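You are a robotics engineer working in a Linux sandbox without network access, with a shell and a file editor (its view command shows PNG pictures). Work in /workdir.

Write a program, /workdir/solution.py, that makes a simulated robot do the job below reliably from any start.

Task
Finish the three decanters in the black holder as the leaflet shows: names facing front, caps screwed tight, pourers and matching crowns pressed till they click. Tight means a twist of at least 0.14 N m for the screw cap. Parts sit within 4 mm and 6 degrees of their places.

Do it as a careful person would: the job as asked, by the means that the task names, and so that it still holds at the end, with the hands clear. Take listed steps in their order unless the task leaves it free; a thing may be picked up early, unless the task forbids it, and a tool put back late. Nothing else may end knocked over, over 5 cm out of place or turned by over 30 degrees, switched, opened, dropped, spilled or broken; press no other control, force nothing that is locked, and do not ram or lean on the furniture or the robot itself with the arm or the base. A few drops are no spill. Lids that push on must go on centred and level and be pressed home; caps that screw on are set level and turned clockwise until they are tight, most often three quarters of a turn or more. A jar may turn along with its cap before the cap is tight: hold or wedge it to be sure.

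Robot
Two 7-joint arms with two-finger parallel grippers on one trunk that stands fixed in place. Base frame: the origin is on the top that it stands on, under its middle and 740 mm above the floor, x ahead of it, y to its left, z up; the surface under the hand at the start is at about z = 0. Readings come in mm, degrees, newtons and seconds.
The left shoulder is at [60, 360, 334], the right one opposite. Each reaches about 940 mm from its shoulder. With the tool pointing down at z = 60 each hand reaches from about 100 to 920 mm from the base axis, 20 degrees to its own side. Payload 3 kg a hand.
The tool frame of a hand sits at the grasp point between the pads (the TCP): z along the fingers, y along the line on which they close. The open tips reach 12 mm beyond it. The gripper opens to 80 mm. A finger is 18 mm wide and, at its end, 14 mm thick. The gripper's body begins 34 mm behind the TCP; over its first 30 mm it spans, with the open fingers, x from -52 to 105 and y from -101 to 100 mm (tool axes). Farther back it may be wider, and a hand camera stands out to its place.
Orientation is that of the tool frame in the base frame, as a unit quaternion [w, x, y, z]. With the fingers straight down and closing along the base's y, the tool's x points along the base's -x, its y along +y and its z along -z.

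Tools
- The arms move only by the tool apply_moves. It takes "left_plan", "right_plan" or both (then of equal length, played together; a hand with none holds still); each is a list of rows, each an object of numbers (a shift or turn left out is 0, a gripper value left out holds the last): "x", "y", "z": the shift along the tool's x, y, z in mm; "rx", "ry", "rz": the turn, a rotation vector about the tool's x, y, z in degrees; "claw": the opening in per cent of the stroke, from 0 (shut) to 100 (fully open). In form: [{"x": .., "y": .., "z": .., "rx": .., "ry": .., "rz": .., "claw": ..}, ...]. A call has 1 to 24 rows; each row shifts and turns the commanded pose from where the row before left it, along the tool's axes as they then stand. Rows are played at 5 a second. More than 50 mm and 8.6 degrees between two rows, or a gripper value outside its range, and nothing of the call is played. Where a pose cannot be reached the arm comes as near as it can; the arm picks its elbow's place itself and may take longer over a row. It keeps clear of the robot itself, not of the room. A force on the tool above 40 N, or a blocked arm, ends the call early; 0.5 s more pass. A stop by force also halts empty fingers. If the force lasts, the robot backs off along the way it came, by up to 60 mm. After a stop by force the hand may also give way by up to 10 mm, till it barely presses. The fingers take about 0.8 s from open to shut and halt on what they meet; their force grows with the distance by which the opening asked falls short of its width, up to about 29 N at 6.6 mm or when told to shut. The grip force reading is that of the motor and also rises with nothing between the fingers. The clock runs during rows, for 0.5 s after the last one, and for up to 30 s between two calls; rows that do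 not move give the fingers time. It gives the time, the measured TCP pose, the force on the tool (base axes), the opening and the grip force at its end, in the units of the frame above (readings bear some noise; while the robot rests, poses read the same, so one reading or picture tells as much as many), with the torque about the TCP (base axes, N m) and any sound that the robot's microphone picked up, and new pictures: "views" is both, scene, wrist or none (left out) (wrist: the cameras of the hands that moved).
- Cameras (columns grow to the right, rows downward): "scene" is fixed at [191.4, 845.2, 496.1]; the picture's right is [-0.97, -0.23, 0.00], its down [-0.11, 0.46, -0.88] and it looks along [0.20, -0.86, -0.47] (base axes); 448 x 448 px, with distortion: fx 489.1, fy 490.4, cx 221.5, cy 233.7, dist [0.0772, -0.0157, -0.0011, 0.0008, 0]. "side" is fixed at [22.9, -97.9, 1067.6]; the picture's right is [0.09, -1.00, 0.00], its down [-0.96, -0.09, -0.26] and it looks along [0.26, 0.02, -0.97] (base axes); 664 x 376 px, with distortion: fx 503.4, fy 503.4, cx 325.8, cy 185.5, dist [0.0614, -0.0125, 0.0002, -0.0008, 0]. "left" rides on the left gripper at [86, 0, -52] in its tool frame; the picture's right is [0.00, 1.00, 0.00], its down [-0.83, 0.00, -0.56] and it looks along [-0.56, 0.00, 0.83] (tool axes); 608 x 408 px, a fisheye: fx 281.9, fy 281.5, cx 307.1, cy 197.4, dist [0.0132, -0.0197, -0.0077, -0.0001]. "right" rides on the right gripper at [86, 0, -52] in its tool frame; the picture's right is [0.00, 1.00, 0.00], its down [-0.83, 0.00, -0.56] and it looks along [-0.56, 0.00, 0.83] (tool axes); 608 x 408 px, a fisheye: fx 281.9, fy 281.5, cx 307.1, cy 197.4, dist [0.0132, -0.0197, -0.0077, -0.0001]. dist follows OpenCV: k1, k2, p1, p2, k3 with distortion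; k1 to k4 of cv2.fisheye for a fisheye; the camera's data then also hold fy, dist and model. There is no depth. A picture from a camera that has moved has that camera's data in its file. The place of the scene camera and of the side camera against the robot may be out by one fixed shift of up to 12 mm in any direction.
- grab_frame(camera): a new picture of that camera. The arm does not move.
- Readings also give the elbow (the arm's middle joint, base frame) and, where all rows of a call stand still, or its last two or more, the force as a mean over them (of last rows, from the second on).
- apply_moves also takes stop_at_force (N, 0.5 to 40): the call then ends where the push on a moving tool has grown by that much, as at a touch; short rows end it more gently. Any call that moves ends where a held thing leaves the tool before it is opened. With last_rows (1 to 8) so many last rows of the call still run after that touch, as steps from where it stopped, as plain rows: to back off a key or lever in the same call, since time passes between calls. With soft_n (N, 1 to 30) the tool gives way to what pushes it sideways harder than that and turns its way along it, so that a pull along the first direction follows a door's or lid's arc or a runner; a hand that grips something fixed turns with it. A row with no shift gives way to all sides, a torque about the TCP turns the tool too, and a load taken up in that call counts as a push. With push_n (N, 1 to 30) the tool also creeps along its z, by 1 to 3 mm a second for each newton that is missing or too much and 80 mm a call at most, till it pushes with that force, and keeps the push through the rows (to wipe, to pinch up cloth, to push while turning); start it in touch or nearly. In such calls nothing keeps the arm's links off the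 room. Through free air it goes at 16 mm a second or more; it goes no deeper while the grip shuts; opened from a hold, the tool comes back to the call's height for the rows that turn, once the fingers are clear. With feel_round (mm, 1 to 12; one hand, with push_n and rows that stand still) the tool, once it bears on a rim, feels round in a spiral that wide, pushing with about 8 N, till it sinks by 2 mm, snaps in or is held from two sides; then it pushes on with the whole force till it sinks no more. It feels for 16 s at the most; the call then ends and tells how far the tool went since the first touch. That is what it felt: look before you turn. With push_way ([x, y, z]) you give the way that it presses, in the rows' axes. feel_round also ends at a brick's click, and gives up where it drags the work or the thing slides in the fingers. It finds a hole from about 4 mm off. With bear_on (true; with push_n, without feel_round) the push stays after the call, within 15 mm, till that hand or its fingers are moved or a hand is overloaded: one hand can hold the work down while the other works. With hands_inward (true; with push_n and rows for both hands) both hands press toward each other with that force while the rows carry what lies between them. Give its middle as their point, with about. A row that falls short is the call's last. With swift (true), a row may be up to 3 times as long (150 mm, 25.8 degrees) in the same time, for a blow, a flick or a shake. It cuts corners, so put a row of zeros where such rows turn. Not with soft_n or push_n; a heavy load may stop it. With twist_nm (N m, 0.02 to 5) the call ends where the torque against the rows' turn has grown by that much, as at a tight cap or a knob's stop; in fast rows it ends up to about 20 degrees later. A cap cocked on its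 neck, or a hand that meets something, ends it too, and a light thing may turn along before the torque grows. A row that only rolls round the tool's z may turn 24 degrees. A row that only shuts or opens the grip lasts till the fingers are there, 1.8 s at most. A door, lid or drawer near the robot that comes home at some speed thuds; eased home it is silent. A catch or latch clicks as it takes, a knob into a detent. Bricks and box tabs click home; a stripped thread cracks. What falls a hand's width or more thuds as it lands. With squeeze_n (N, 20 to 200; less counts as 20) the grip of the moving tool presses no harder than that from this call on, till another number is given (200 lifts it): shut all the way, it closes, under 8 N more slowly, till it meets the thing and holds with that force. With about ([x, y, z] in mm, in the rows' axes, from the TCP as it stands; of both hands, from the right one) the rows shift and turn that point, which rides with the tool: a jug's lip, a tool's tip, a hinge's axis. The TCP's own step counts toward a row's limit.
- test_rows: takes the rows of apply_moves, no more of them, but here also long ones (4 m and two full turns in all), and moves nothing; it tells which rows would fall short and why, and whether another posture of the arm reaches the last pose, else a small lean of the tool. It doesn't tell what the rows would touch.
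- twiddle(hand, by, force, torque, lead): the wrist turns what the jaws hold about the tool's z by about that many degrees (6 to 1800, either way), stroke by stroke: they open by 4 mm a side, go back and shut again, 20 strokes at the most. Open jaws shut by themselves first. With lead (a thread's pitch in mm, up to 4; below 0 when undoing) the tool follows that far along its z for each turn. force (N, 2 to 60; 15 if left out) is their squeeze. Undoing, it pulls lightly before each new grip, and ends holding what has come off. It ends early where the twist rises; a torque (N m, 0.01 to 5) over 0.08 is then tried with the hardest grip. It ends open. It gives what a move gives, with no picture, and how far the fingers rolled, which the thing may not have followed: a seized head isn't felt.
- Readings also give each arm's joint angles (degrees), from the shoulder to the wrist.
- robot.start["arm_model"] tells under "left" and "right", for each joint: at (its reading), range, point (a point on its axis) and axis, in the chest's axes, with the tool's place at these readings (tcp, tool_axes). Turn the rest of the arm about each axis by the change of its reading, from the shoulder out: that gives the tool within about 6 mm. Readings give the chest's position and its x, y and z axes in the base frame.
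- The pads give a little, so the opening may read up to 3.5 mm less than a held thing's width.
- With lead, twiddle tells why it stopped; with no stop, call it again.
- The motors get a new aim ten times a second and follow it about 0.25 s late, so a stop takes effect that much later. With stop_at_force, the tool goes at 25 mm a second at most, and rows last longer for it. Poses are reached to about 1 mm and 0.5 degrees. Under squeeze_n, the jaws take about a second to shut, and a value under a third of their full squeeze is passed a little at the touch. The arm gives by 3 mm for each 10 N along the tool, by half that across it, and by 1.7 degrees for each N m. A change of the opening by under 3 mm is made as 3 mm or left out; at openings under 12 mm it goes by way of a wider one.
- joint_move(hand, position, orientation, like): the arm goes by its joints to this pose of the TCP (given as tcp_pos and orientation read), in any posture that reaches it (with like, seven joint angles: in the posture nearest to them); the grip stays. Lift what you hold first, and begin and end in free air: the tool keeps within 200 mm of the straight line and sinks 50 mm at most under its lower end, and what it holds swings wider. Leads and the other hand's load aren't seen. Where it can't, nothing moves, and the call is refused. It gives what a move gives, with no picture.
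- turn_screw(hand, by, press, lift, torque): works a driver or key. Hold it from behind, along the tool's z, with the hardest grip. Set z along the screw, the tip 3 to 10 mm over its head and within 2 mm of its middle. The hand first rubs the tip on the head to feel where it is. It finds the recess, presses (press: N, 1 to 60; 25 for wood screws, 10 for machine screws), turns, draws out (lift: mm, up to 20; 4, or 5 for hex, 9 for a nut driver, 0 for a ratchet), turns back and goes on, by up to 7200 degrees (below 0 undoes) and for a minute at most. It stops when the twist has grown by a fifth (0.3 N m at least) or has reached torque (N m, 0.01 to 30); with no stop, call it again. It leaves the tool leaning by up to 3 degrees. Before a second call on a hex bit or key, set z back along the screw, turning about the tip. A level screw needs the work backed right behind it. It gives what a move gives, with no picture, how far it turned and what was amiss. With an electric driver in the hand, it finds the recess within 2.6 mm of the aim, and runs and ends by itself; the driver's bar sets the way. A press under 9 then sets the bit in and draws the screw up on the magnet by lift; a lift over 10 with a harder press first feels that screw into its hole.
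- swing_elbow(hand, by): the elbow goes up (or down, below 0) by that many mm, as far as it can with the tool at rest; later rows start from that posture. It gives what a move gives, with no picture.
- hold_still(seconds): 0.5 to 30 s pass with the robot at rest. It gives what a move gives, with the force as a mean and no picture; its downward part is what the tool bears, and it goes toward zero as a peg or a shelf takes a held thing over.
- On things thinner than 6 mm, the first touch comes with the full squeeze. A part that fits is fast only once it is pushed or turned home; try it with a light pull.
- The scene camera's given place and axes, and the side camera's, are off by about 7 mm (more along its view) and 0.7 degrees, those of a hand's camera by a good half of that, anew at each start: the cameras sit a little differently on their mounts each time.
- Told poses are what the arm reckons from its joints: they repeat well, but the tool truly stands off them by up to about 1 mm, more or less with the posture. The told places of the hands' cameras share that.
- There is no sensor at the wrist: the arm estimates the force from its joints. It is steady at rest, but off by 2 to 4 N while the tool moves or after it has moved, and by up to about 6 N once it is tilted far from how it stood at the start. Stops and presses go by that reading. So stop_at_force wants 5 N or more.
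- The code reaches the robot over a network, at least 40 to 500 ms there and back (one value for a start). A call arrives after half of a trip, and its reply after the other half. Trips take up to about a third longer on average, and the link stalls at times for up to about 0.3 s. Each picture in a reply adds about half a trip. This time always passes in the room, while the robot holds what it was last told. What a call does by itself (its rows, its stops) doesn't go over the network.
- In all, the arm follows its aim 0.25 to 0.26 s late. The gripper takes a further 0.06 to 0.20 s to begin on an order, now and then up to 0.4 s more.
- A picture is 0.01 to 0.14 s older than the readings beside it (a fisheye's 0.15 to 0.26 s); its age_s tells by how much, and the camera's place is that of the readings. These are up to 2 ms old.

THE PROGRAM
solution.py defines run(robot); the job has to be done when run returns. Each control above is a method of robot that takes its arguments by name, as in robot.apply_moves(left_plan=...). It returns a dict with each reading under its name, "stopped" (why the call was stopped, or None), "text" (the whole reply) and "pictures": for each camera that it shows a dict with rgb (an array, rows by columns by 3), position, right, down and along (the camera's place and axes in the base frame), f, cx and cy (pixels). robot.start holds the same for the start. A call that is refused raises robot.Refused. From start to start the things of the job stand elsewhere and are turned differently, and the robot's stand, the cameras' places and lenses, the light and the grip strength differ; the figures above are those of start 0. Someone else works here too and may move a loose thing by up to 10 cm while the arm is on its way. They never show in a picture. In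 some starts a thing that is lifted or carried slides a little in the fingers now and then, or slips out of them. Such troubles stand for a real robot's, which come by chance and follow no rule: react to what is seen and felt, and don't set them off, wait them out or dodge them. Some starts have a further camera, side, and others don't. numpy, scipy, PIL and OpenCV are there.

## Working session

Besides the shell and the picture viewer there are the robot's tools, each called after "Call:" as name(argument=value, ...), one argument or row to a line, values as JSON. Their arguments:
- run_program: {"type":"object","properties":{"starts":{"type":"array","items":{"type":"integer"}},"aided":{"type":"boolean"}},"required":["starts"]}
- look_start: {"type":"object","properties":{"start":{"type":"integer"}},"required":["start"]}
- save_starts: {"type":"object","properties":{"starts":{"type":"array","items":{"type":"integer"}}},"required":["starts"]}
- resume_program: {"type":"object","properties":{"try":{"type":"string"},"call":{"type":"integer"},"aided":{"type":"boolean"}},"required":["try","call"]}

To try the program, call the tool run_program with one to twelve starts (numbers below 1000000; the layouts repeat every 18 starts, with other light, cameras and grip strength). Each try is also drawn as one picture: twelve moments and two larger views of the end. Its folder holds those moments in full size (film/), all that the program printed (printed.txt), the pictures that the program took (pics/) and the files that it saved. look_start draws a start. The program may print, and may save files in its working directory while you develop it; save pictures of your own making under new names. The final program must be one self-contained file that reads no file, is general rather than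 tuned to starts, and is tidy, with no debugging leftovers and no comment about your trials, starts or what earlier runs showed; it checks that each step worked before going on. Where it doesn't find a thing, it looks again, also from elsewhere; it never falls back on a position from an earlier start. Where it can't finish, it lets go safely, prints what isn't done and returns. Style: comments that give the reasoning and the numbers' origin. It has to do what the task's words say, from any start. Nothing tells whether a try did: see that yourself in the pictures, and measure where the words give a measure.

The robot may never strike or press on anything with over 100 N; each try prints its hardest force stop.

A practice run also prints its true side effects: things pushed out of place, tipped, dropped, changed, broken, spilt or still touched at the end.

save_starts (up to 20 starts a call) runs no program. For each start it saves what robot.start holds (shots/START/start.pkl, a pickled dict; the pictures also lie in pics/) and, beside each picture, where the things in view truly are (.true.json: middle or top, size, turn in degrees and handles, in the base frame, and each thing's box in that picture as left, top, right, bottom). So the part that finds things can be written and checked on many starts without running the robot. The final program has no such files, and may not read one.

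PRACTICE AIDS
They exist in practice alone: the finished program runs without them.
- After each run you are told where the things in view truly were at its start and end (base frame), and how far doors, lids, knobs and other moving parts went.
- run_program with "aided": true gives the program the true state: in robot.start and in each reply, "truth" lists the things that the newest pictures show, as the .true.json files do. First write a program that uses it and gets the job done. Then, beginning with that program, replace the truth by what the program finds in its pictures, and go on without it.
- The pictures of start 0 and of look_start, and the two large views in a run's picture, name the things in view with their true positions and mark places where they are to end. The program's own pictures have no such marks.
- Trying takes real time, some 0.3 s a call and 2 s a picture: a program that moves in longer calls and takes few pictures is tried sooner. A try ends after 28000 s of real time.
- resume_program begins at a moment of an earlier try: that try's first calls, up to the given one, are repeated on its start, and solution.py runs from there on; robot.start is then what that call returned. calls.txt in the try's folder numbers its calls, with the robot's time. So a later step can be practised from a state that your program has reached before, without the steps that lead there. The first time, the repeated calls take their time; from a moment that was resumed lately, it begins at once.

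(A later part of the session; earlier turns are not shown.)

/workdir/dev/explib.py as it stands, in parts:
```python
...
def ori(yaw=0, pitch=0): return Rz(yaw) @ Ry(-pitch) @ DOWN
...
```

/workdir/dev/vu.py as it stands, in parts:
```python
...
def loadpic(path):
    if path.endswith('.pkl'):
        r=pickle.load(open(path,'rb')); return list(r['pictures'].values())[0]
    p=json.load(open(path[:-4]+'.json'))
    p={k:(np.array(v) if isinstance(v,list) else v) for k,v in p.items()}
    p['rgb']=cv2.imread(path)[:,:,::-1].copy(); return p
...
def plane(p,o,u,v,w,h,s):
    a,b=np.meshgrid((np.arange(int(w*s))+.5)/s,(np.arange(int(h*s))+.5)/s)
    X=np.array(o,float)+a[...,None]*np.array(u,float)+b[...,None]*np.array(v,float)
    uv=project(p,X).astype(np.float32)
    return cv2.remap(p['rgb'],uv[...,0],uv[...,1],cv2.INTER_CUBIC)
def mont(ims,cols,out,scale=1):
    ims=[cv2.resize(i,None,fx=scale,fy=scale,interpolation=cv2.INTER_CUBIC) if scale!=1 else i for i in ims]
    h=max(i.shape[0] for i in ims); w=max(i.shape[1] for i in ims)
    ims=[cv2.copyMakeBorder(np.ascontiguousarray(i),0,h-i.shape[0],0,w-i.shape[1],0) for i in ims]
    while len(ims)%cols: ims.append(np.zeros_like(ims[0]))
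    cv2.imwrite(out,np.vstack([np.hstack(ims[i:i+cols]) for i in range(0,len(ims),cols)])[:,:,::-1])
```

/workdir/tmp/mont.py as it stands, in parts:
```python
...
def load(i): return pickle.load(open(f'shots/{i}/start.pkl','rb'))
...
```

View /workdir/tmp/a.png

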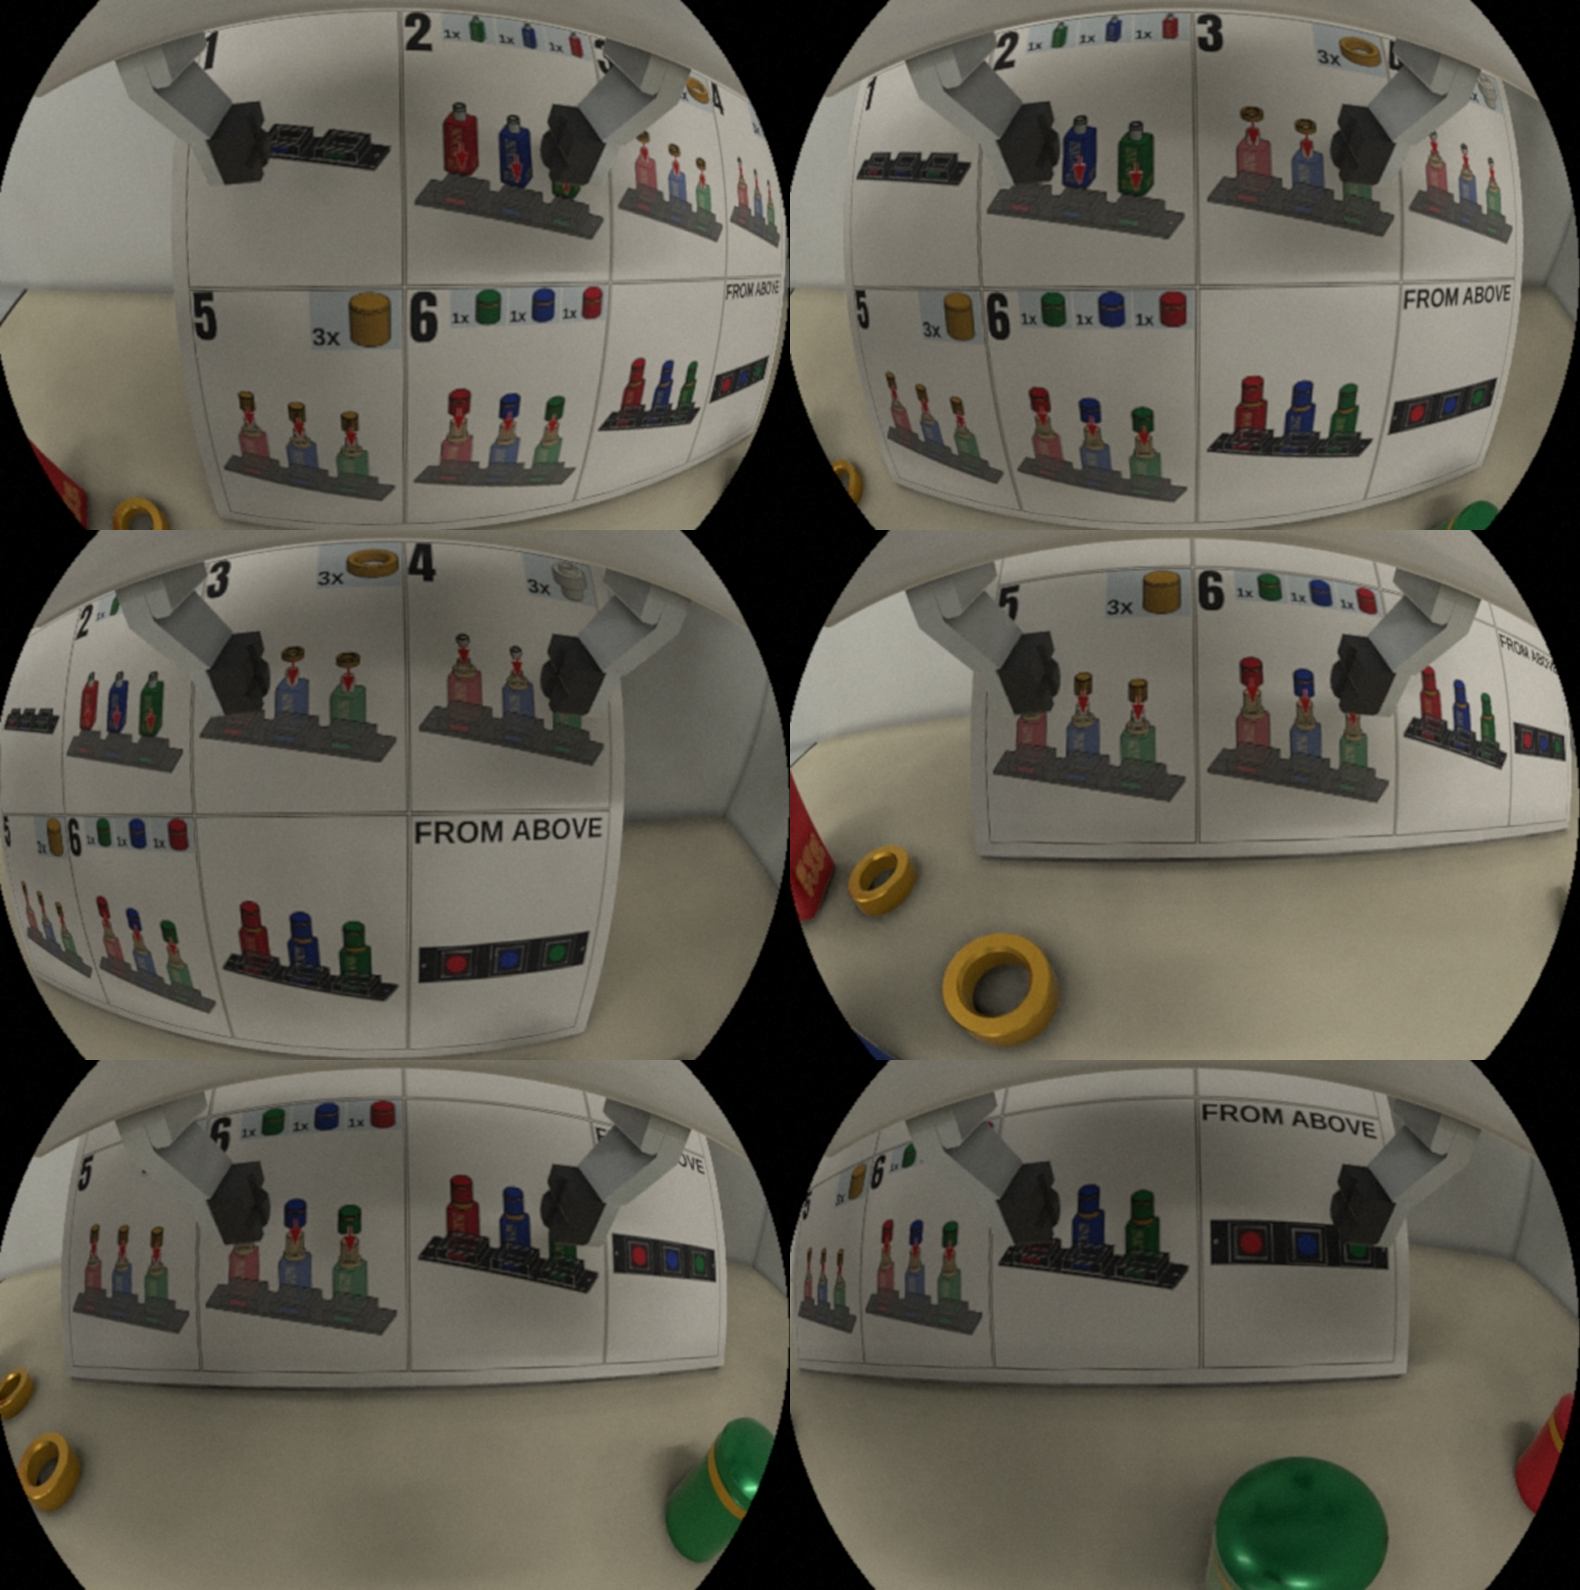

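View /workdir/tmp/b.png

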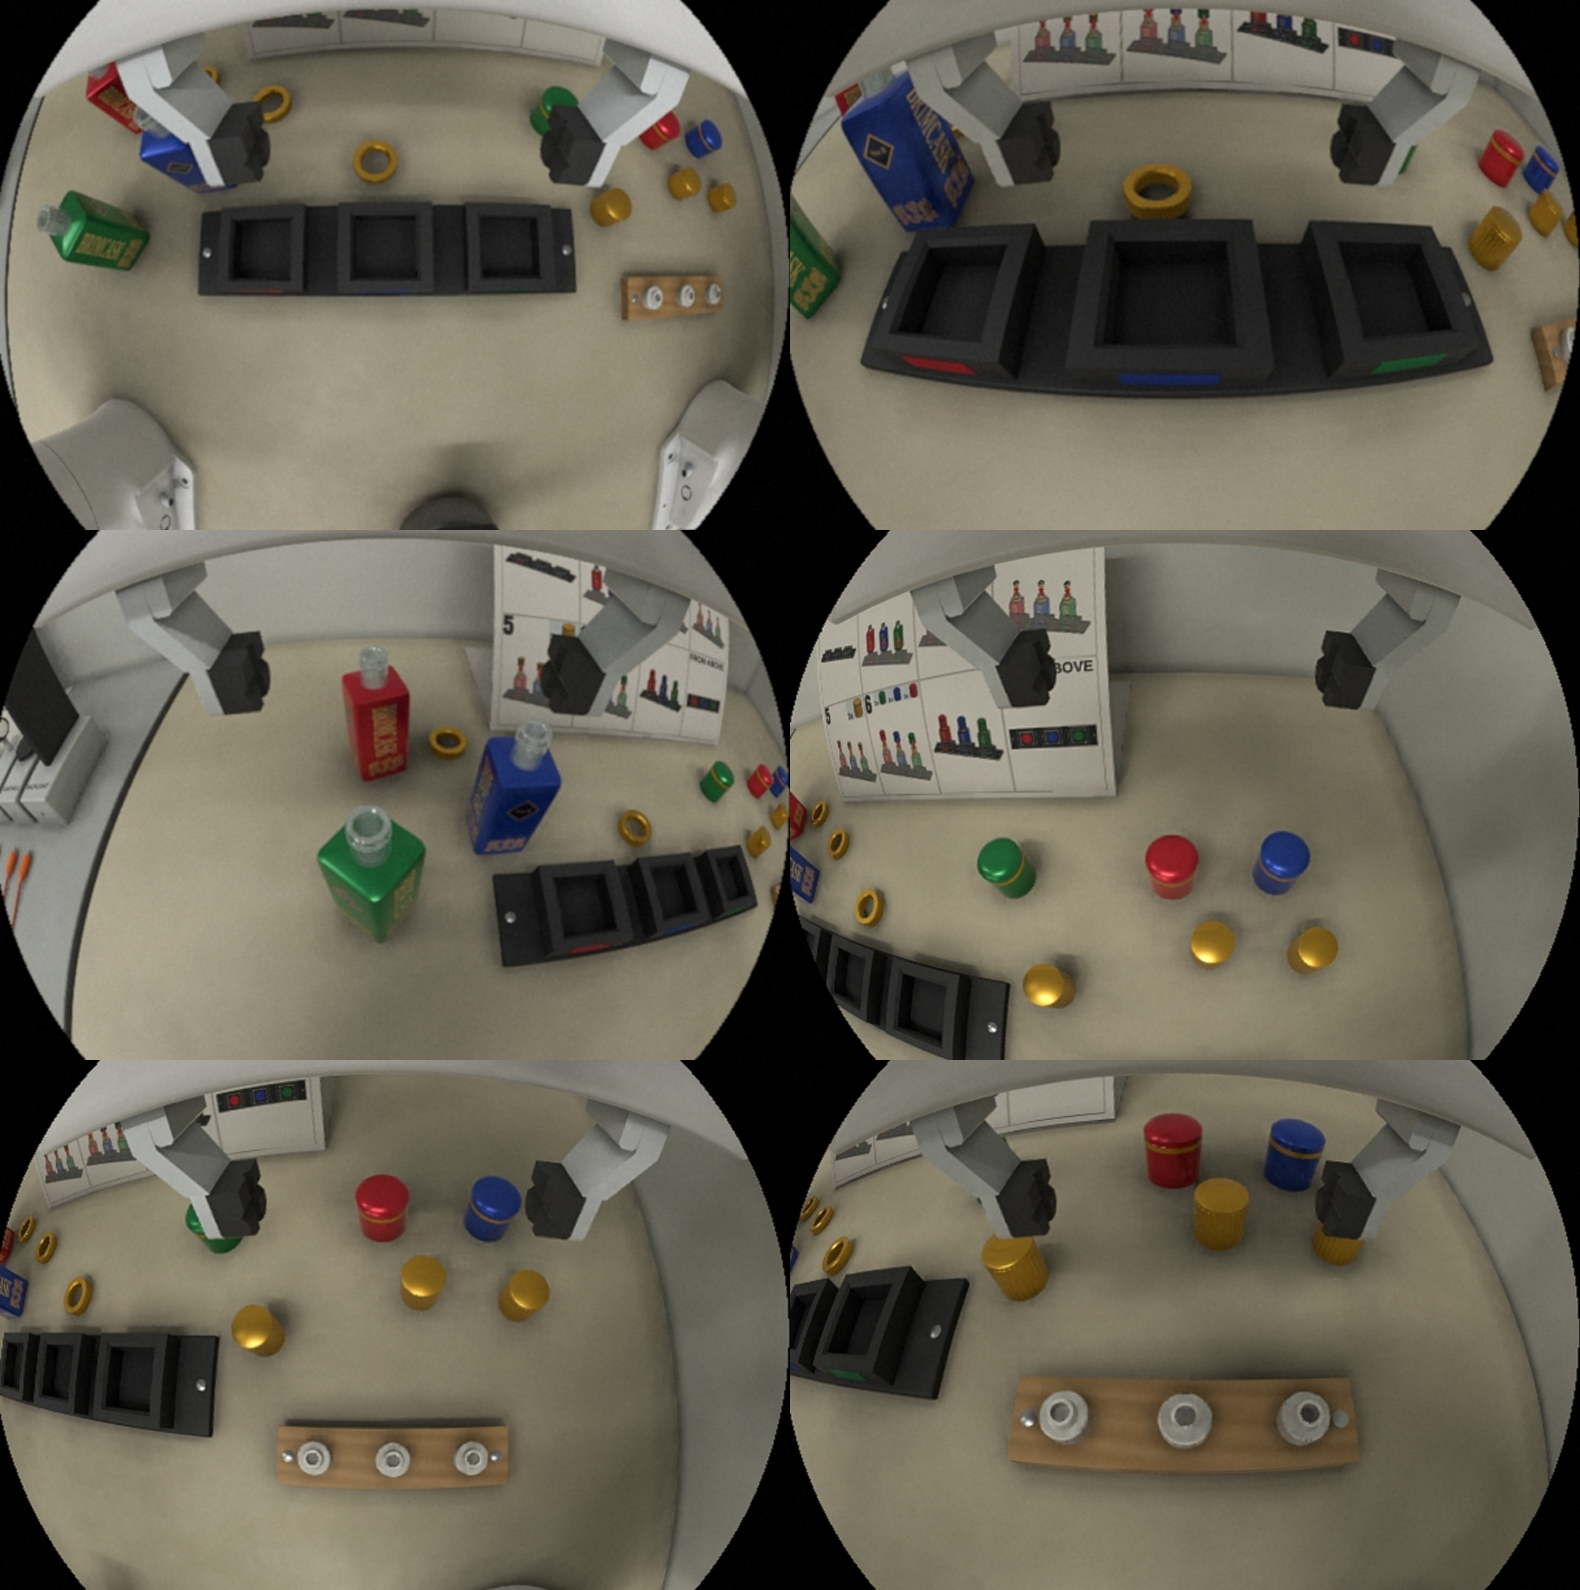

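```bash
cd /workdir; cat > dev/kin.py <<'E'
import numpy as np, pickle
from scipy.spatial.transform import Rotation as Rot
def rod(a, t):
    K = np.array([[0, -a[2], a[1]], [a[2], 0, -a[0]], [-a[1], a[0], 0]])
    return np.eye(3) + np.sin(t) * K + (1 - np.cos(t)) * K @ K
class Kin:
    def __init__(s, start, side):
        m = start['arm_model'][side]
        s.at = np.array(m['at']); s.rng = np.array(m['range'])
        o = np.array(start['chest position'])
        s.pt = np.array(m['point']) + o; s.ax = np.array(m['axis']); s.ax /= np.linalg.norm(s.ax, axis=1)[:, None]
        s.tcp = np.array(m['tcp']) + o; s.R = np.array(m['tool_axes']).T
    def fk(s, q):
        R = np.eye(3); t = np.zeros(3); P = []; A = []
        for i in range(7):
            P.append(R @ s.pt[i] + t); A.append(R @ s.ax[i])
            Ri = rod(s.ax[i], np.radians(q[i] - s.at[i]))
            t = t + R @ (s.pt[i] - Ri @ s.pt[i]); R = R @ Ri
        return R @ s.tcp + t, R @ s.R, np.array(P), np.array(A)
    def ik(s, p, R, q, it=80):
        q = np.array(q, float)
        for k in range(it):
            tp, tR, P, A = s.fk(q)
            e = np.r_[(p - tp) / 200, Rot.from_matrix(R @ tR.T).as_rotvec()]
            if np.linalg.norm(e) < 1e-4: return q
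            J = np.vstack([np.cross(A, tp - P).T / 200, A.T])
            d = J.T @ np.linalg.solve(J @ J.T + 1e-3 * np.eye(6), e)
            d *= min(1, 0.4 / np.abs(d).max())
            q = np.clip(q + np.degrees(d), s.rng[:, 0], s.rng[:, 1])
        return None
E
cat > tmp/k1.py <<'E'
import sys; sys.path.insert(0,'dev')
from kin import *; from explib import ori
np.set_printoptions(precision=0,suppress=True,linewidth=200)
st=pickle.load(open('shots/0/start.pkl','rb'))
K={s:Kin(st,s) for s in('left','right')}
print(K['right'].fk([-36.0, -76.3, 87.2, 173.7, 82.5, 82.2, -29.2])[0], 'vs 281.4 -269.7  116.2')
print(K['left'].fk([29.5, 16.2, -5.0, 141.5, -59.9, 7.8, 83.4])[0], 'vs 494.9 110.1 100.1')
for j4 in (174,170,165,160,30,27,6):
    P=K['right'].fk([0,0,0,j4,0,0,0])[2]; print(j4,np.linalg.norm(P[4]-P[0]))
rs=np.random.default_rng(0)
for side,p in [('right',(245,-370,25)),('right',(245,-270,25)),('left',(135,228,105)),('left',(215,341,105))]:
    k=K[side]; sol=[]
    for n in range(150):
        q=k.ik(np.array(p,float),ori(0),rs.uniform(k.rng[:,0],k.rng[:,1]))
        if q is not None:
            m=np.minimum(q-k.rng[:,0],k.rng[:,1]-q)[:6].min(); P=k.fk(q)[2]
            sol.append((m,q,P[3],P[4]))
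    sol.sort(key=lambda a:-a[0]); print(side,p,len(sol))
    for s in sol[:12]: print('  %.1f'%s[0],*s[1:])
E
python3 tmp/k1.py
python3 -c "
import sys; sys.path.insert(0,'dev')
from vu import *
d='runs/003_start4/'
ims=[]
for n in ['hold0','hold1']:
  for z in [6,28]:
    p=loadpic(d+n+'.pkl'); im=plane(p,(370,250,z),(0,-1,0),(-1,0,0),400,140,3.5); im=(255*(im/255.)**0.6).astype(np.uint8)
    for y in range(-140,251,10): cv2.line(im,(int((250-y)*3.5),0),(int((250-y)*3.5),10 if y%50 else 25),(255,0,0))
    for x in range(230,371,10): cv2.line(im,(0,int((370-x)*3.5)),(10 if x%50 else 25,int((370-x)*3.5)),(255,0,0))
    ims.append(im)
mont(ims,1,'tmp/a.png')
"
```

```text
[ 282. -269.  116.] vs 281.4 -269.7  116.2
[495. 110. 100.] vs 494.9 110.1 100.1
174 212.61174591068158
170 235.40632140077835
165 263.78635010567183
160 291.9015641694552
30 719.0695230107887
27 719.351168990149
6 707.6672665273154
right (245, -370, 25) 17
  9.0 [ -22.   15.    1.  165. -140.    0.  119.] [ 212. -420.  617.] [ 288. -447.  232.]
  7.9 [  21.   15.   -4.  166.  136.    2. -119.] [ 213. -307.  618.] [ 287. -293.  232.]
  7.8 [  22.   15.   -5.  166.  135.    2. -118.] [ 213. -306.  618.] [ 286. -292.  232.]
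  7.5 [ -29.   15.    6.  166. -134.    2.  110.] [ 205. -432.  618.] [ 275. -453.  232.]
  7.3 [ -31.   15.    7.  167. -133.    2.  109.] [ 203. -434.  618.] [ 273. -453.  232.]
  3.0 [ -63.   16.   32.  171. -120.   10.   88.] [ 169. -480.  617.] [ 241. -458.  232.]
  1.9 [  -9.   17.   -2.  161. -162.   -2. -209.] [ 228. -389.  613.] [ 322. -413.  232.]
  1.9 [  -9.   17.   -2.  161. -162.   -2. -209.] [ 228. -389.  613.] [ 322. -413.  232.]
  1.9 [  -9.   17.   -2.  161. -162.   -2. -209.] [ 228. -389.  613.] [ 322. -413.  232.]
  1.9 [  -9.   17.   -2.  161. -162.   -2. -209.] [ 228. -389.  613.] [ 322. -413.  232.]
  1.9 [  -9.   17.   -2.  161. -162.   -2. -209.] [ 228. -389.  613.] [ 322. -413.  232.]
  1.9 [  -9.   17.   -2.  161. -162.   -2. -209.] [ 228. -389.  613.] [ 322. -413.  232.]
right (245, -270, 25) 24
  12.8 [  17.   17.   -6.  161. -140.   -3. -209.] [ 225. -320.  613.] [ 322. -313.  232.]
  12.8 [  17.   17.   -6.  161. -140.   -3. -209.] [ 225. -320.  613.] [ 322. -313.  232.]
  12.8 [  17.   17.   -6.  161. -140.   -3. -209.] [ 225. -320.  613.] [ 322. -313.  232.]
  12.8 [  17.   17.   -6.  161. -140.   -3. -209.] [ 225. -320.  613.] [ 322. -313.  232.]
  12.8 [  17.   17.   -6.  161. -140.   -3. -209.] [ 225. -320.  613.] [ 322. -313.  232.]
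  12.8 [  17.   17.   -6.  161. -140.   -3. -209.] [ 225. -320.  613.] [ 322. -313.  232.]
  12.8 [  17.   17.   -6.  161. -140.   -3. -209.] [ 225. -320.  613.] [ 322. -313.  232.]
  12.8 [  17.   17.   -6.  161. -140.   -3. -209.] [ 225. -320.  613.] [ 322. -313.  232.]
  12.8 [  17.   17.   -6.  161. -140.   -3. -209.] [ 225. -320.  613.] [ 322. -313.  232.]
  7.5 [ 58.  15.  -9. 166. 121.   3. -72.] [ 157. -231.  618.] [ 218. -186.  232.]
  6.5 [ -14.   15.   16.  167. -118.    5.  119.] [ 221. -377.  618.] [ 288. -347.  232.]
  2.8 [-111.  -15.  161.  168.  117.    5.  -65.] [ 141. -220.  618.] [ 208. -190.  232.]
left (135, 228, 105) 2
  3.6 [-69.   9. 139. 170. 160. -17. -91.] [106. 328. 656.] [136. 140. 312.]
  2.3 [-71.   8. 140. 170. 162. -17. -93.] [104. 327. 656.] [139. 140. 312.]
left (215, 341, 105) 9
  4.1 [ 129.    9. -133.  170. -157.  -18. -206.] [110. 326. 655.] [294. 379. 312.]
  3.8 [ 126.   10. -131.  170. -155.  -18. -209.] [110. 323. 655.] [292. 384. 312.]
  2.8 [ -45.   -8.   43.  169. -161.  -17. -200.] [111. 331. 655.] [298. 371. 312.]
  2.7 [-106.   12.  127.  171.  149.  -19. -128.] [119. 395. 653.] [269. 272. 312.]
  1.8 [ -44.   -8.   42.  169. -162.  -17. -199.] [111. 332. 655.] [298. 369. 312.]
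  0.9 [  81.  -16.  -57.  173.  140.  -20. -116.] [122. 411. 651.] [253. 262. 312.]
  0.0 [ -40.   -7.   40.  169. -164.  -17. -196.] [112. 335. 655.] [299. 366. 312.]
  0.0 [  54.   -7.  -40.  169.  164.  -17. -150.] [116. 372. 655.] [291. 297. 312.]
  0.0 [ -40.   -7.   40.  169. -164.  -17. -196.] [112. 335. 655.] [299. 366. 312.]
```

View /workdir/tmp/a.png

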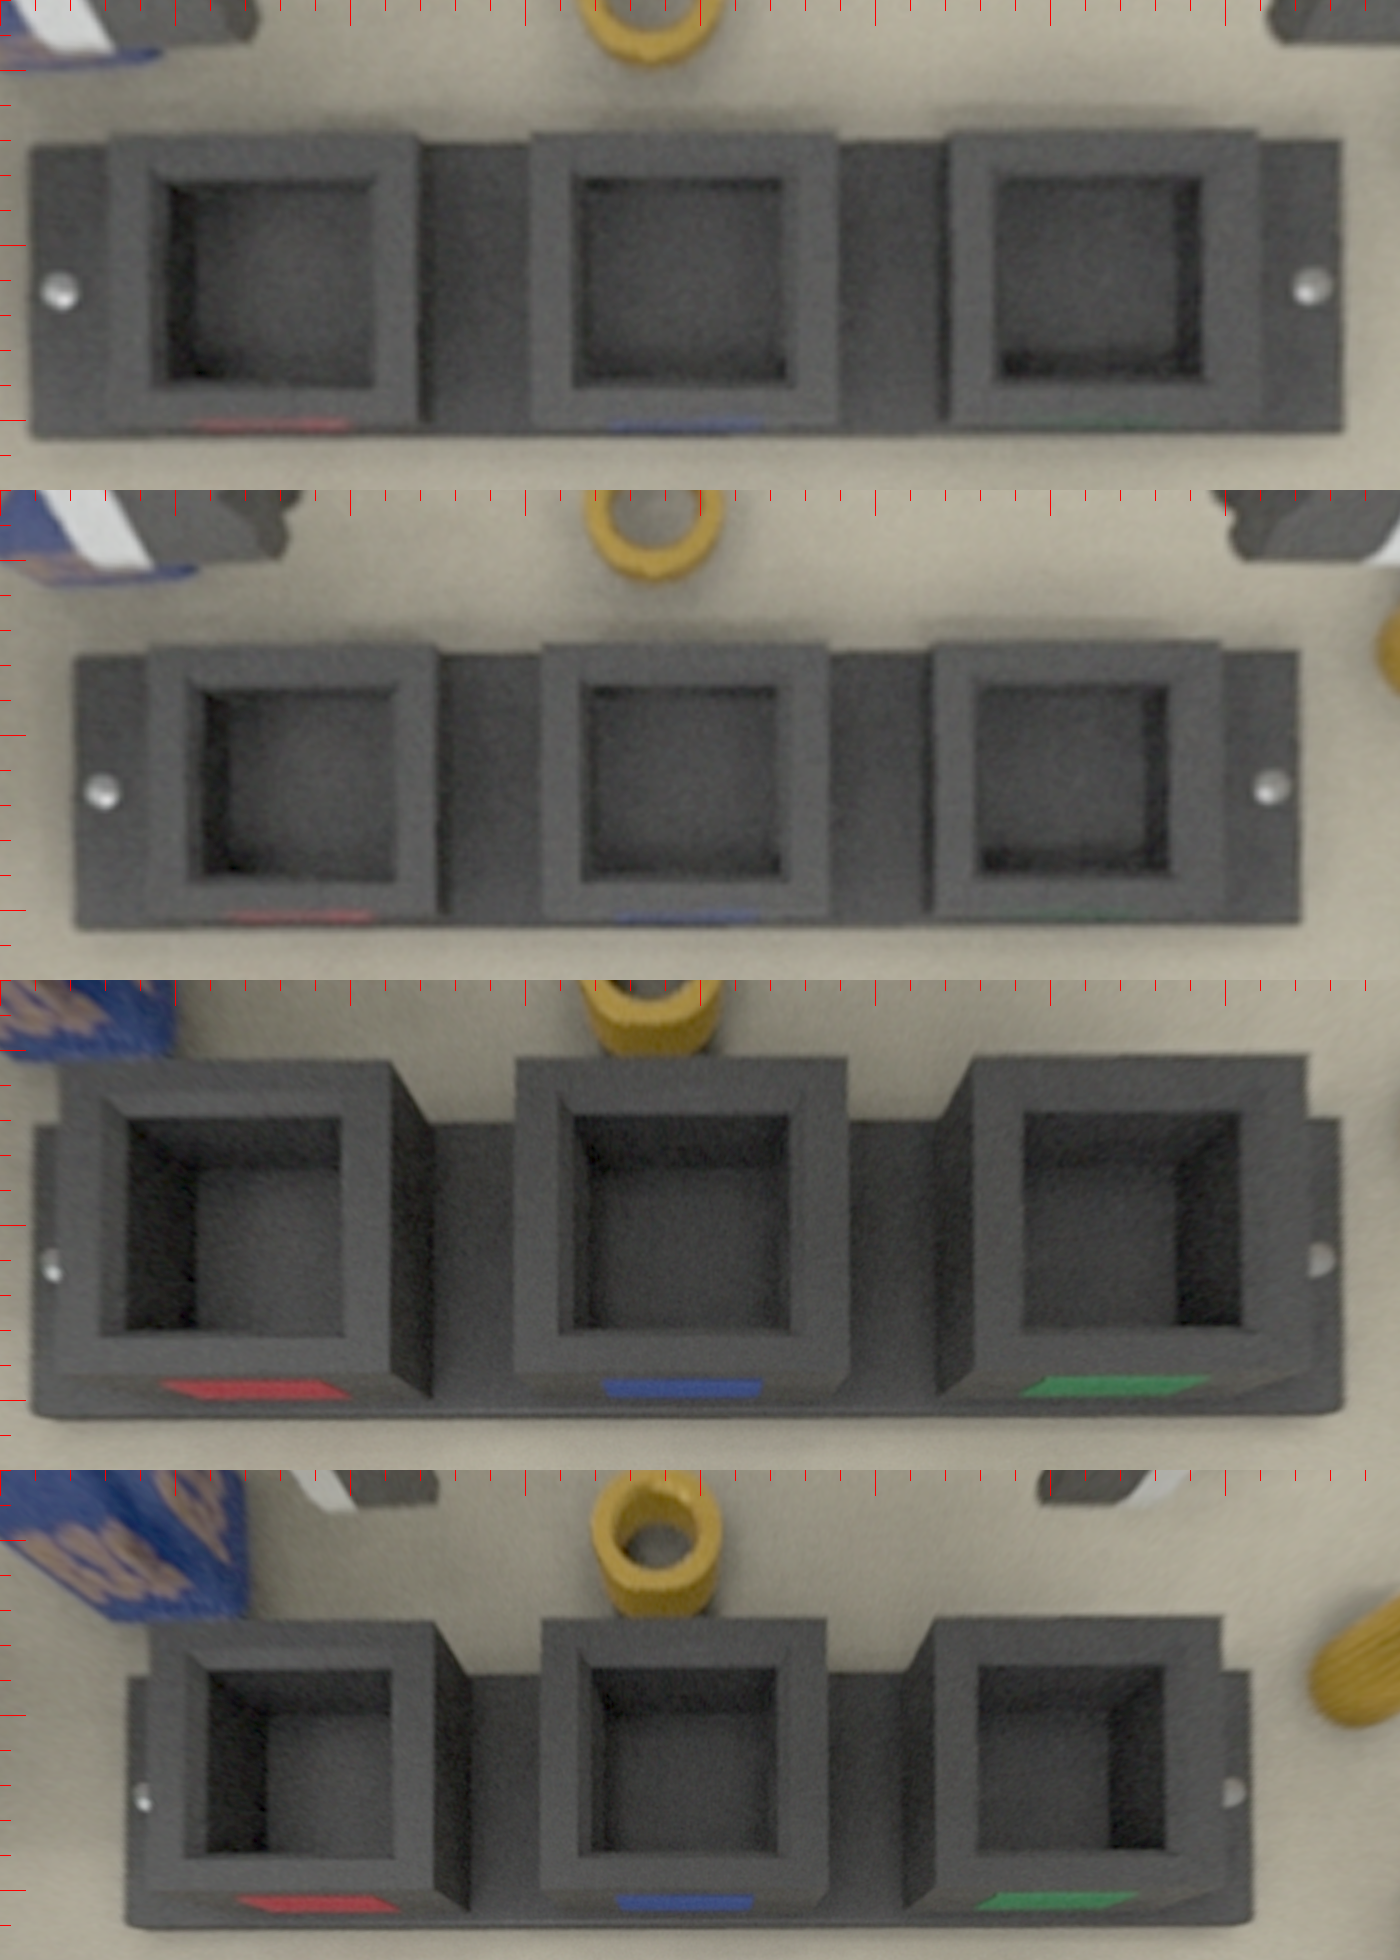

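```bash
cd /workdir; python3 -c "
import sys; sys.path.insert(0,'dev')
from vu import *
ims=[]
for i in [1,3,6,8,9,12,4,10]:
    P=pickle.load(open(f'shots/{i}/start.pkl','rb'))['pictures']
    p=P['scene'] if i in (1,6,8,9,12) else P['side']
    s=0.42
    im=plane(p,(900,850,0),(0,-1,0),(-1,0,0),1700,1100,s)
    for y in range(-800,851,100):
        cv2.line(im,(int((850-y)*s),0),(int((850-y)*s),999),(255,0,0) if y==0 else (0,160,255))
    for x in range(-200,901,100): cv2.line(im,(0,int((900-x)*s)),(999,int((900-x)*s)),(255,0,0) if x==0 else (0,160,255))
    cv2.putText(im,str(i),(5,25),0,0.9,(255,0,0),2)
    ims.append(im)
mont(ims,2,'tmp/a.png')
"
```

```text
(no output)
```

View /workdir/tmp/a.png

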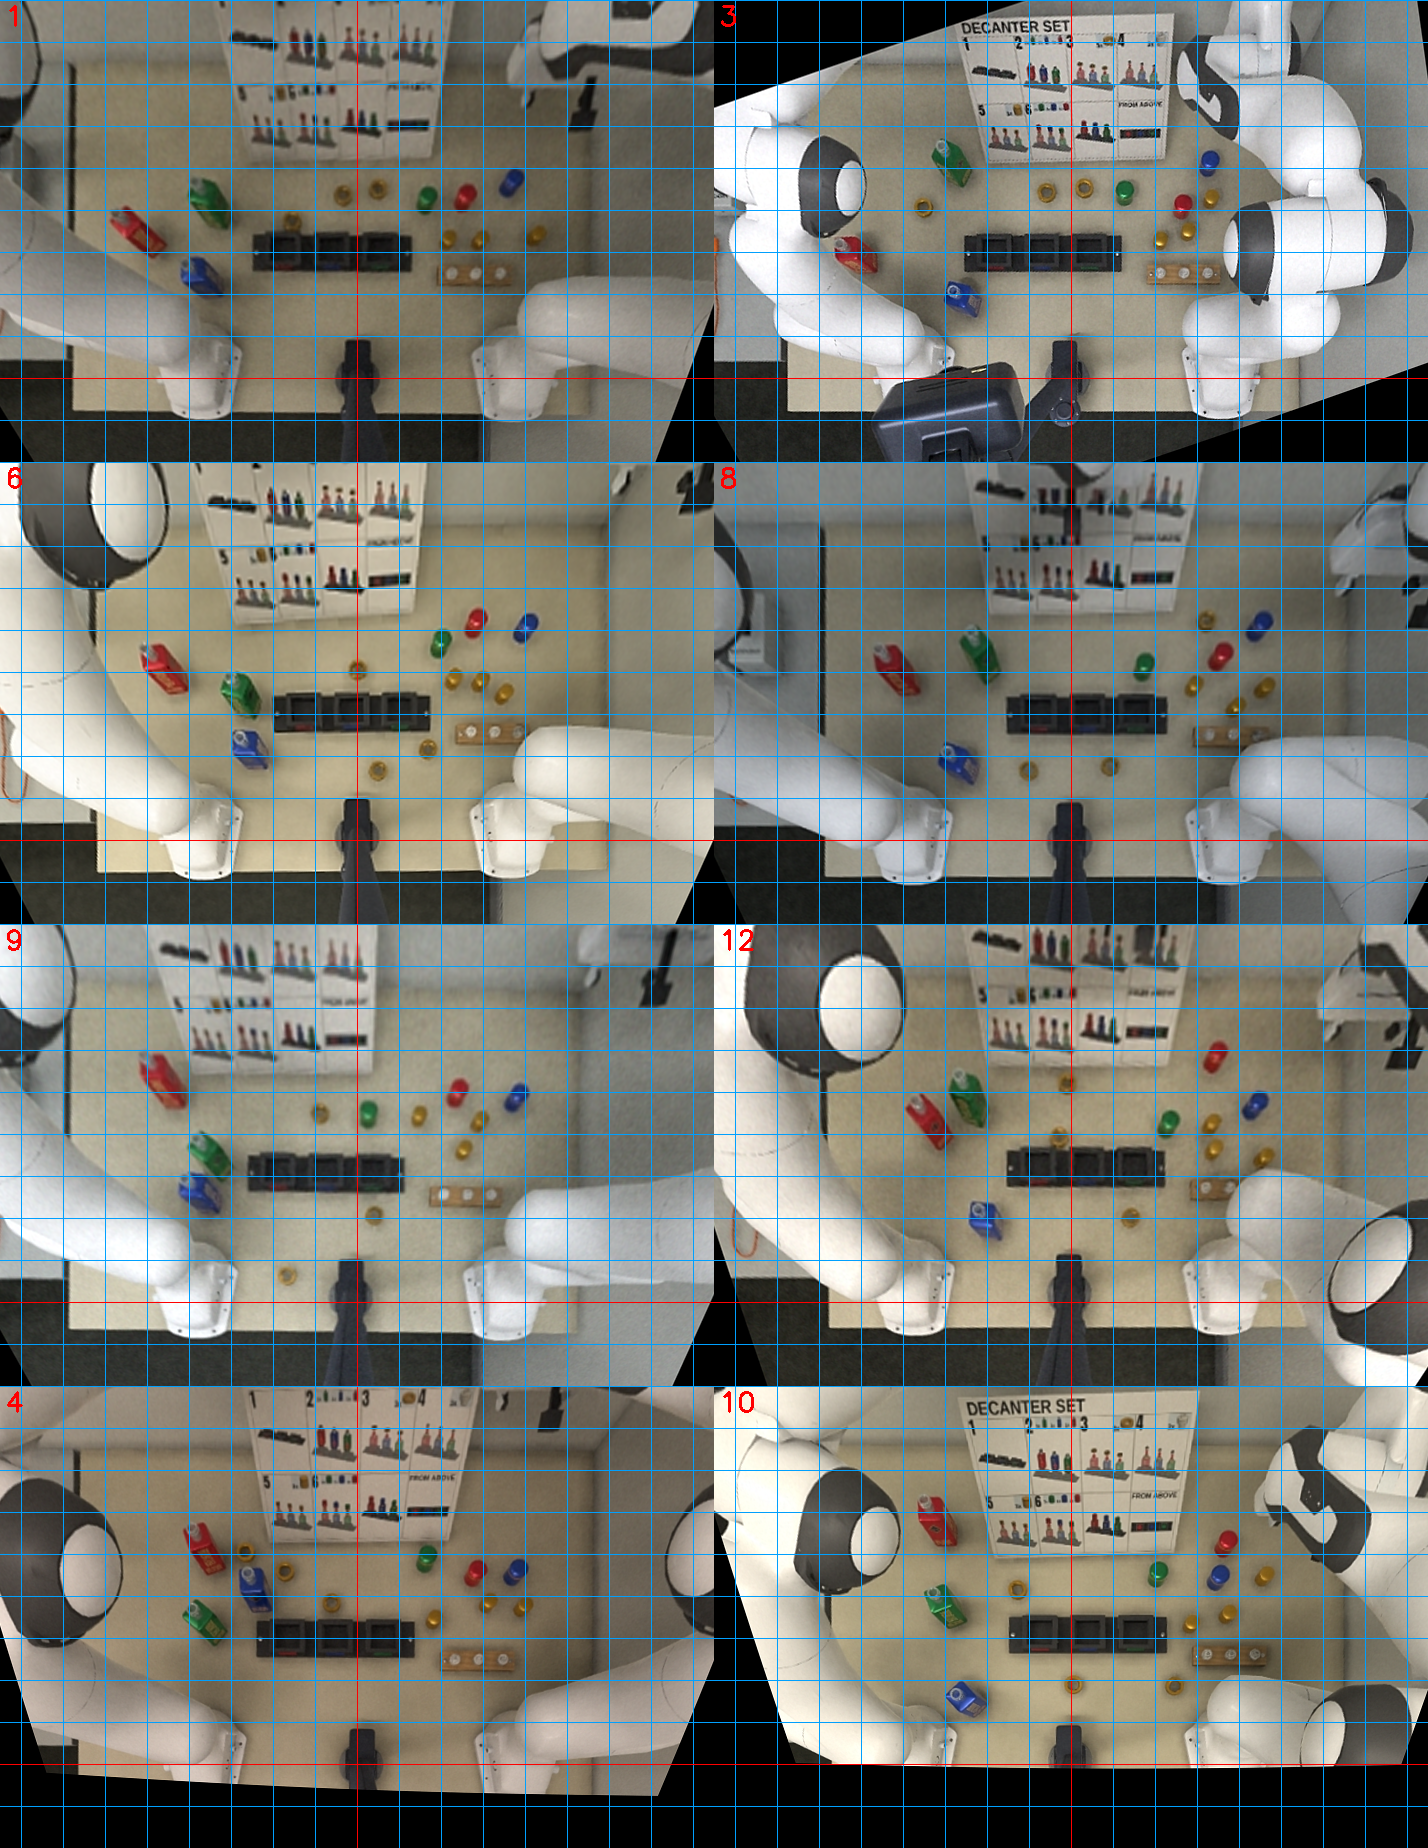

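```bash
cd /workdir; cat > dev/kin.py <<'E'
import numpy as np, pickle
from scipy.spatial.transform import Rotation as Rot
def spin(axis, deg):
    k = np.cross(np.eye(3), axis)
    t = np.radians(deg)[..., None, None]
    return np.eye(3) + np.sin(t) * k + (1 - np.cos(t)) * (k @ k)
def turned(R, v): return (R @ np.asarray(v, float)[..., None])[..., 0]
def angle_about(axis, u, v):
    return np.degrees(np.arctan2(np.cross(u, v) @ axis, (u * v).sum(-1) - (u @ axis) * (v @ axis)))
def two_turns(a, b, u, v, sign):
    ca, cb = v @ a, u @ b
    with np.errstate(invalid='ignore'):
        cn = sign * np.sqrt((v * v).sum(-1) - ca ** 2 - cb ** 2)
    mid = ca[..., None] * a + cb[..., None] * b + cn[..., None] * np.cross(a, b)
    return angle_about(a, mid, v), angle_about(b, u, mid)
class Kin:
    def __init__(s, start, side):
        m = start['arm_model'][side]
        s.at = np.array(m['at']); s.rng = np.array(m['range'])
        o = np.array(start['chest position'])
        s.pt = np.array(m['point']) + o; s.ax = np.array(m['axis']); s.ax /= np.linalg.norm(s.ax, axis=1)[:, None]
        s.tcp = np.array(m['tcp']) + o; s.R = np.array(m['tool_axes']).T
    def fk(s, q):
        q = np.asarray(q, float)
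        R = np.broadcast_to(np.eye(3), q.shape[:-1] + (3, 3)); t = np.zeros(q.shape[:-1] + (3,)); P = []; A = []
        for i in range(7):
            P.append(R @ s.pt[i] + t); A.append(R @ s.ax[i])
            R = R @ spin(s.ax[i], q[..., i] - s.at[i]); t = P[-1] - R @ s.pt[i]
        return R @ s.tcp + t, R @ s.R, np.stack(P, -2), np.stack(A, -2)
    def ik(s, p, R, last):
        """-> (..., 4 branches, 7), nan where none"""
        ax, (sh, el, wr) = s.ax, s.pt[[0, 3, 4]]
        G = R @ s.R.T; on7 = p + G @ (s.pt[6] - s.tcp)
        G = G @ spin(ax[6], s.at[6] - last)
        w = on7 + G @ (wr - s.pt[6]) - sh
        a, b = sh - el, wr - el
        with np.errstate(invalid='ignore'):
            bend = np.degrees(np.arccos((a @ a + b @ b - (w * w).sum(-1)) / (2 * np.linalg.norm(a) * np.linalg.norm(b))))
        d4 = angle_about(ax[3], b, a) % 360 - bend
        out = []
        for s1 in (1, -1):
            d5, d6 = two_turns(ax[4], ax[5], turned(np.swapaxes(G, -1, -2), -w), turned(spin(ax[3], -d4), a) - b, s1)
            U = G @ spin(ax[5], -d6) @ spin(ax[4], -d5) @ spin(ax[3], -d4)
            for s2 in (1, -1):
                d1, d2 = two_turns(ax[0], ax[1], np.broadcast_to(ax[2], w.shape), U @ ax[2], s2)
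                d3 = angle_about(ax[2], ax[3], spin(ax[1], -d2) @ spin(ax[0], -d1) @ U @ ax[3])
                out.append(np.stack([d1, d2, d3, d4, d5, d6, last - s.at[6] + 0 * d1], -1) + s.at)
        mid = s.rng.mean(1)
        return (np.stack(out, -2) - mid + 180) % 360 - 180 + mid
E
cat > tmp/k1.py <<'E'
import sys; sys.path.insert(0,'dev')
from kin import *; from explib import ori
np.set_printoptions(precision=0,suppress=True,linewidth=200)
st=pickle.load(open('shots/0/start.pkl','rb'))
K={s:Kin(st,s) for s in('left','right')}
for side,p in [('right',(245,-370,25)),('left',(290,170,110))]:
    k=K[side]
    Q=k.ik(np.array(p,float),ori(0),np.arange(-205,119,15.)).reshape(-1,7)
    Q=Q[np.isfinite(Q).all(1)]
    tp,tR,P,A=k.fk(Q); print(np.abs(tp-p).max(), np.abs(tR-ori(0)).max())
    m=np.minimum(Q-k.rng[:,0],k.rng[:,1]-Q).min(1)
    for q,mm,PP in zip(Q,m,P):
        if mm>0: print(q,'%.1f'%mm,PP[3],PP[4])
E
python3 tmp/k1.py
```

```text
0.14857228005308798 1.6999998520006443e-07
[   6.   16.    2.  162.  154.   -2. -145.] 10.3 [ 227. -338.  614.] [ 317. -320.  232.]
[  13.   16.    0.  164.  143.   -0. -130.] 9.8 [ 221. -322.  616.] [ 302. -303.  232.]
[  25.   15.   -7.  167.  133.    2. -115.] 7.3 [ 210. -302.  618.] [ 282. -290.  232.]
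[-135.  -15.  158.  170.  123.    7. -100.] 4.3 [ 192. -271.  619.] [ 260. -283.  232.]
[  45.   15.  -22.  170.  123.    7. -100.] 4.3 [ 193. -271.  619.] [ 260. -283.  232.]
[-104.  -20.  133.  173.  116.   16.  -85.] 1.1 [ 157. -216.  611.] [ 237. -282.  232.]
[ 76.  20. -47. 173. 116.  16. -85.] 1.1 [ 157. -216.  611.] [ 237. -282.  232.]
[ 100.  -20. -135.  173. -116.   15.   80.] 1.3 [ 145. -508.  612.] [ 230. -457.  232.]
[ -80.   20.   45.  173. -116.   15.   80.] 1.3 [ 145. -508.  612.] [ 230. -457.  232.]
[ 131.  -15. -159.  169. -124.    6.   95.] 4.6 [ 184. -460.  619.] [ 253. -458.  232.]
[ -49.   15.   21.  169. -124.    6.   95.] 4.6 [ 184. -460.  619.] [ 253. -458.  232.]
[ -30.   15.    6.  166. -134.    2.  110.] 7.5 [ 204. -432.  618.] [ 275. -453.  232.]
0.05751561083758361 3.999999931281195e-08
[ -83.  -23.  111.  147. -135.  -32. -190.] 1.1 [118. 198. 612.] [377. 185. 317.]
[  97.   23.  -69.  147. -135.  -32. -190.] 1.1 [118. 198. 612.] [377. 185. 317.]
[ -94.  -17.  126.  145. -149.  -28. -175.] 4.7 [138. 226. 621.] [378. 162. 317.]
[  86.   17.  -54.  145. -149.  -28. -175.] 4.7 [138. 226. 621.] [378. 162. 317.]
[-111.  -14.  146.  143. -163.  -27. -160.] 1.2 [154. 246. 625.] [373. 140. 317.]
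[  69.   14.  -34.  143. -163.  -27. -160.] 1.2 [154. 246. 625.] [373. 140. 317.]
[   3.   15.   43.  144.  158.  -27. -115.] 5.9 [196. 297. 624.] [327.  90. 317.]
[ -11.   19.   61.  146.  144.  -29. -100.] 3.6 [215. 318. 619.] [305.  83. 317.]
[-26. -51.  87. 167.  77.  53. -10.] 6.7 [-121.  179.  536.] [203. 155. 317.]
[154.  51. -93. 167.  77.  53. -10.] 6.7 [-121.  179.  536.] [203. 155. 317.]
[-15. -22.  70. 171.  52.  27.   5.] 3.4 [ -9. 261. 638.] [202. 178. 317.]
[  5. -14.  43. 173.  30.  19.  20.] 1.0 [ 37. 305. 655.] [207. 200. 317.]
[ 58. -12. -24. 174. -16.  18.  50.] 0.1 [ 93. 370. 659.] [233. 237. 317.]
[-122.   12.  156.  174.  -16.   18.   50.] 0.1 [ 93. 370. 659.] [233. 237. 317.]
[ 83. -16. -55. 172. -38.  21.  65.] 1.8 [122. 410. 651.] [253. 250. 317.]
[-97.  16. 125. 172. -38.  21.  65.] 1.8 [122. 410. 651.] [253. 250. 317.]
[100. -28. -78. 169. -61.  32.  80.] 4.6 [162. 480. 620.] [275. 257. 317.]
[-80.  28. 102. 169. -61.  32.  80.] 4.6 [162. 480. 620.] [275. 257. 317.]
```

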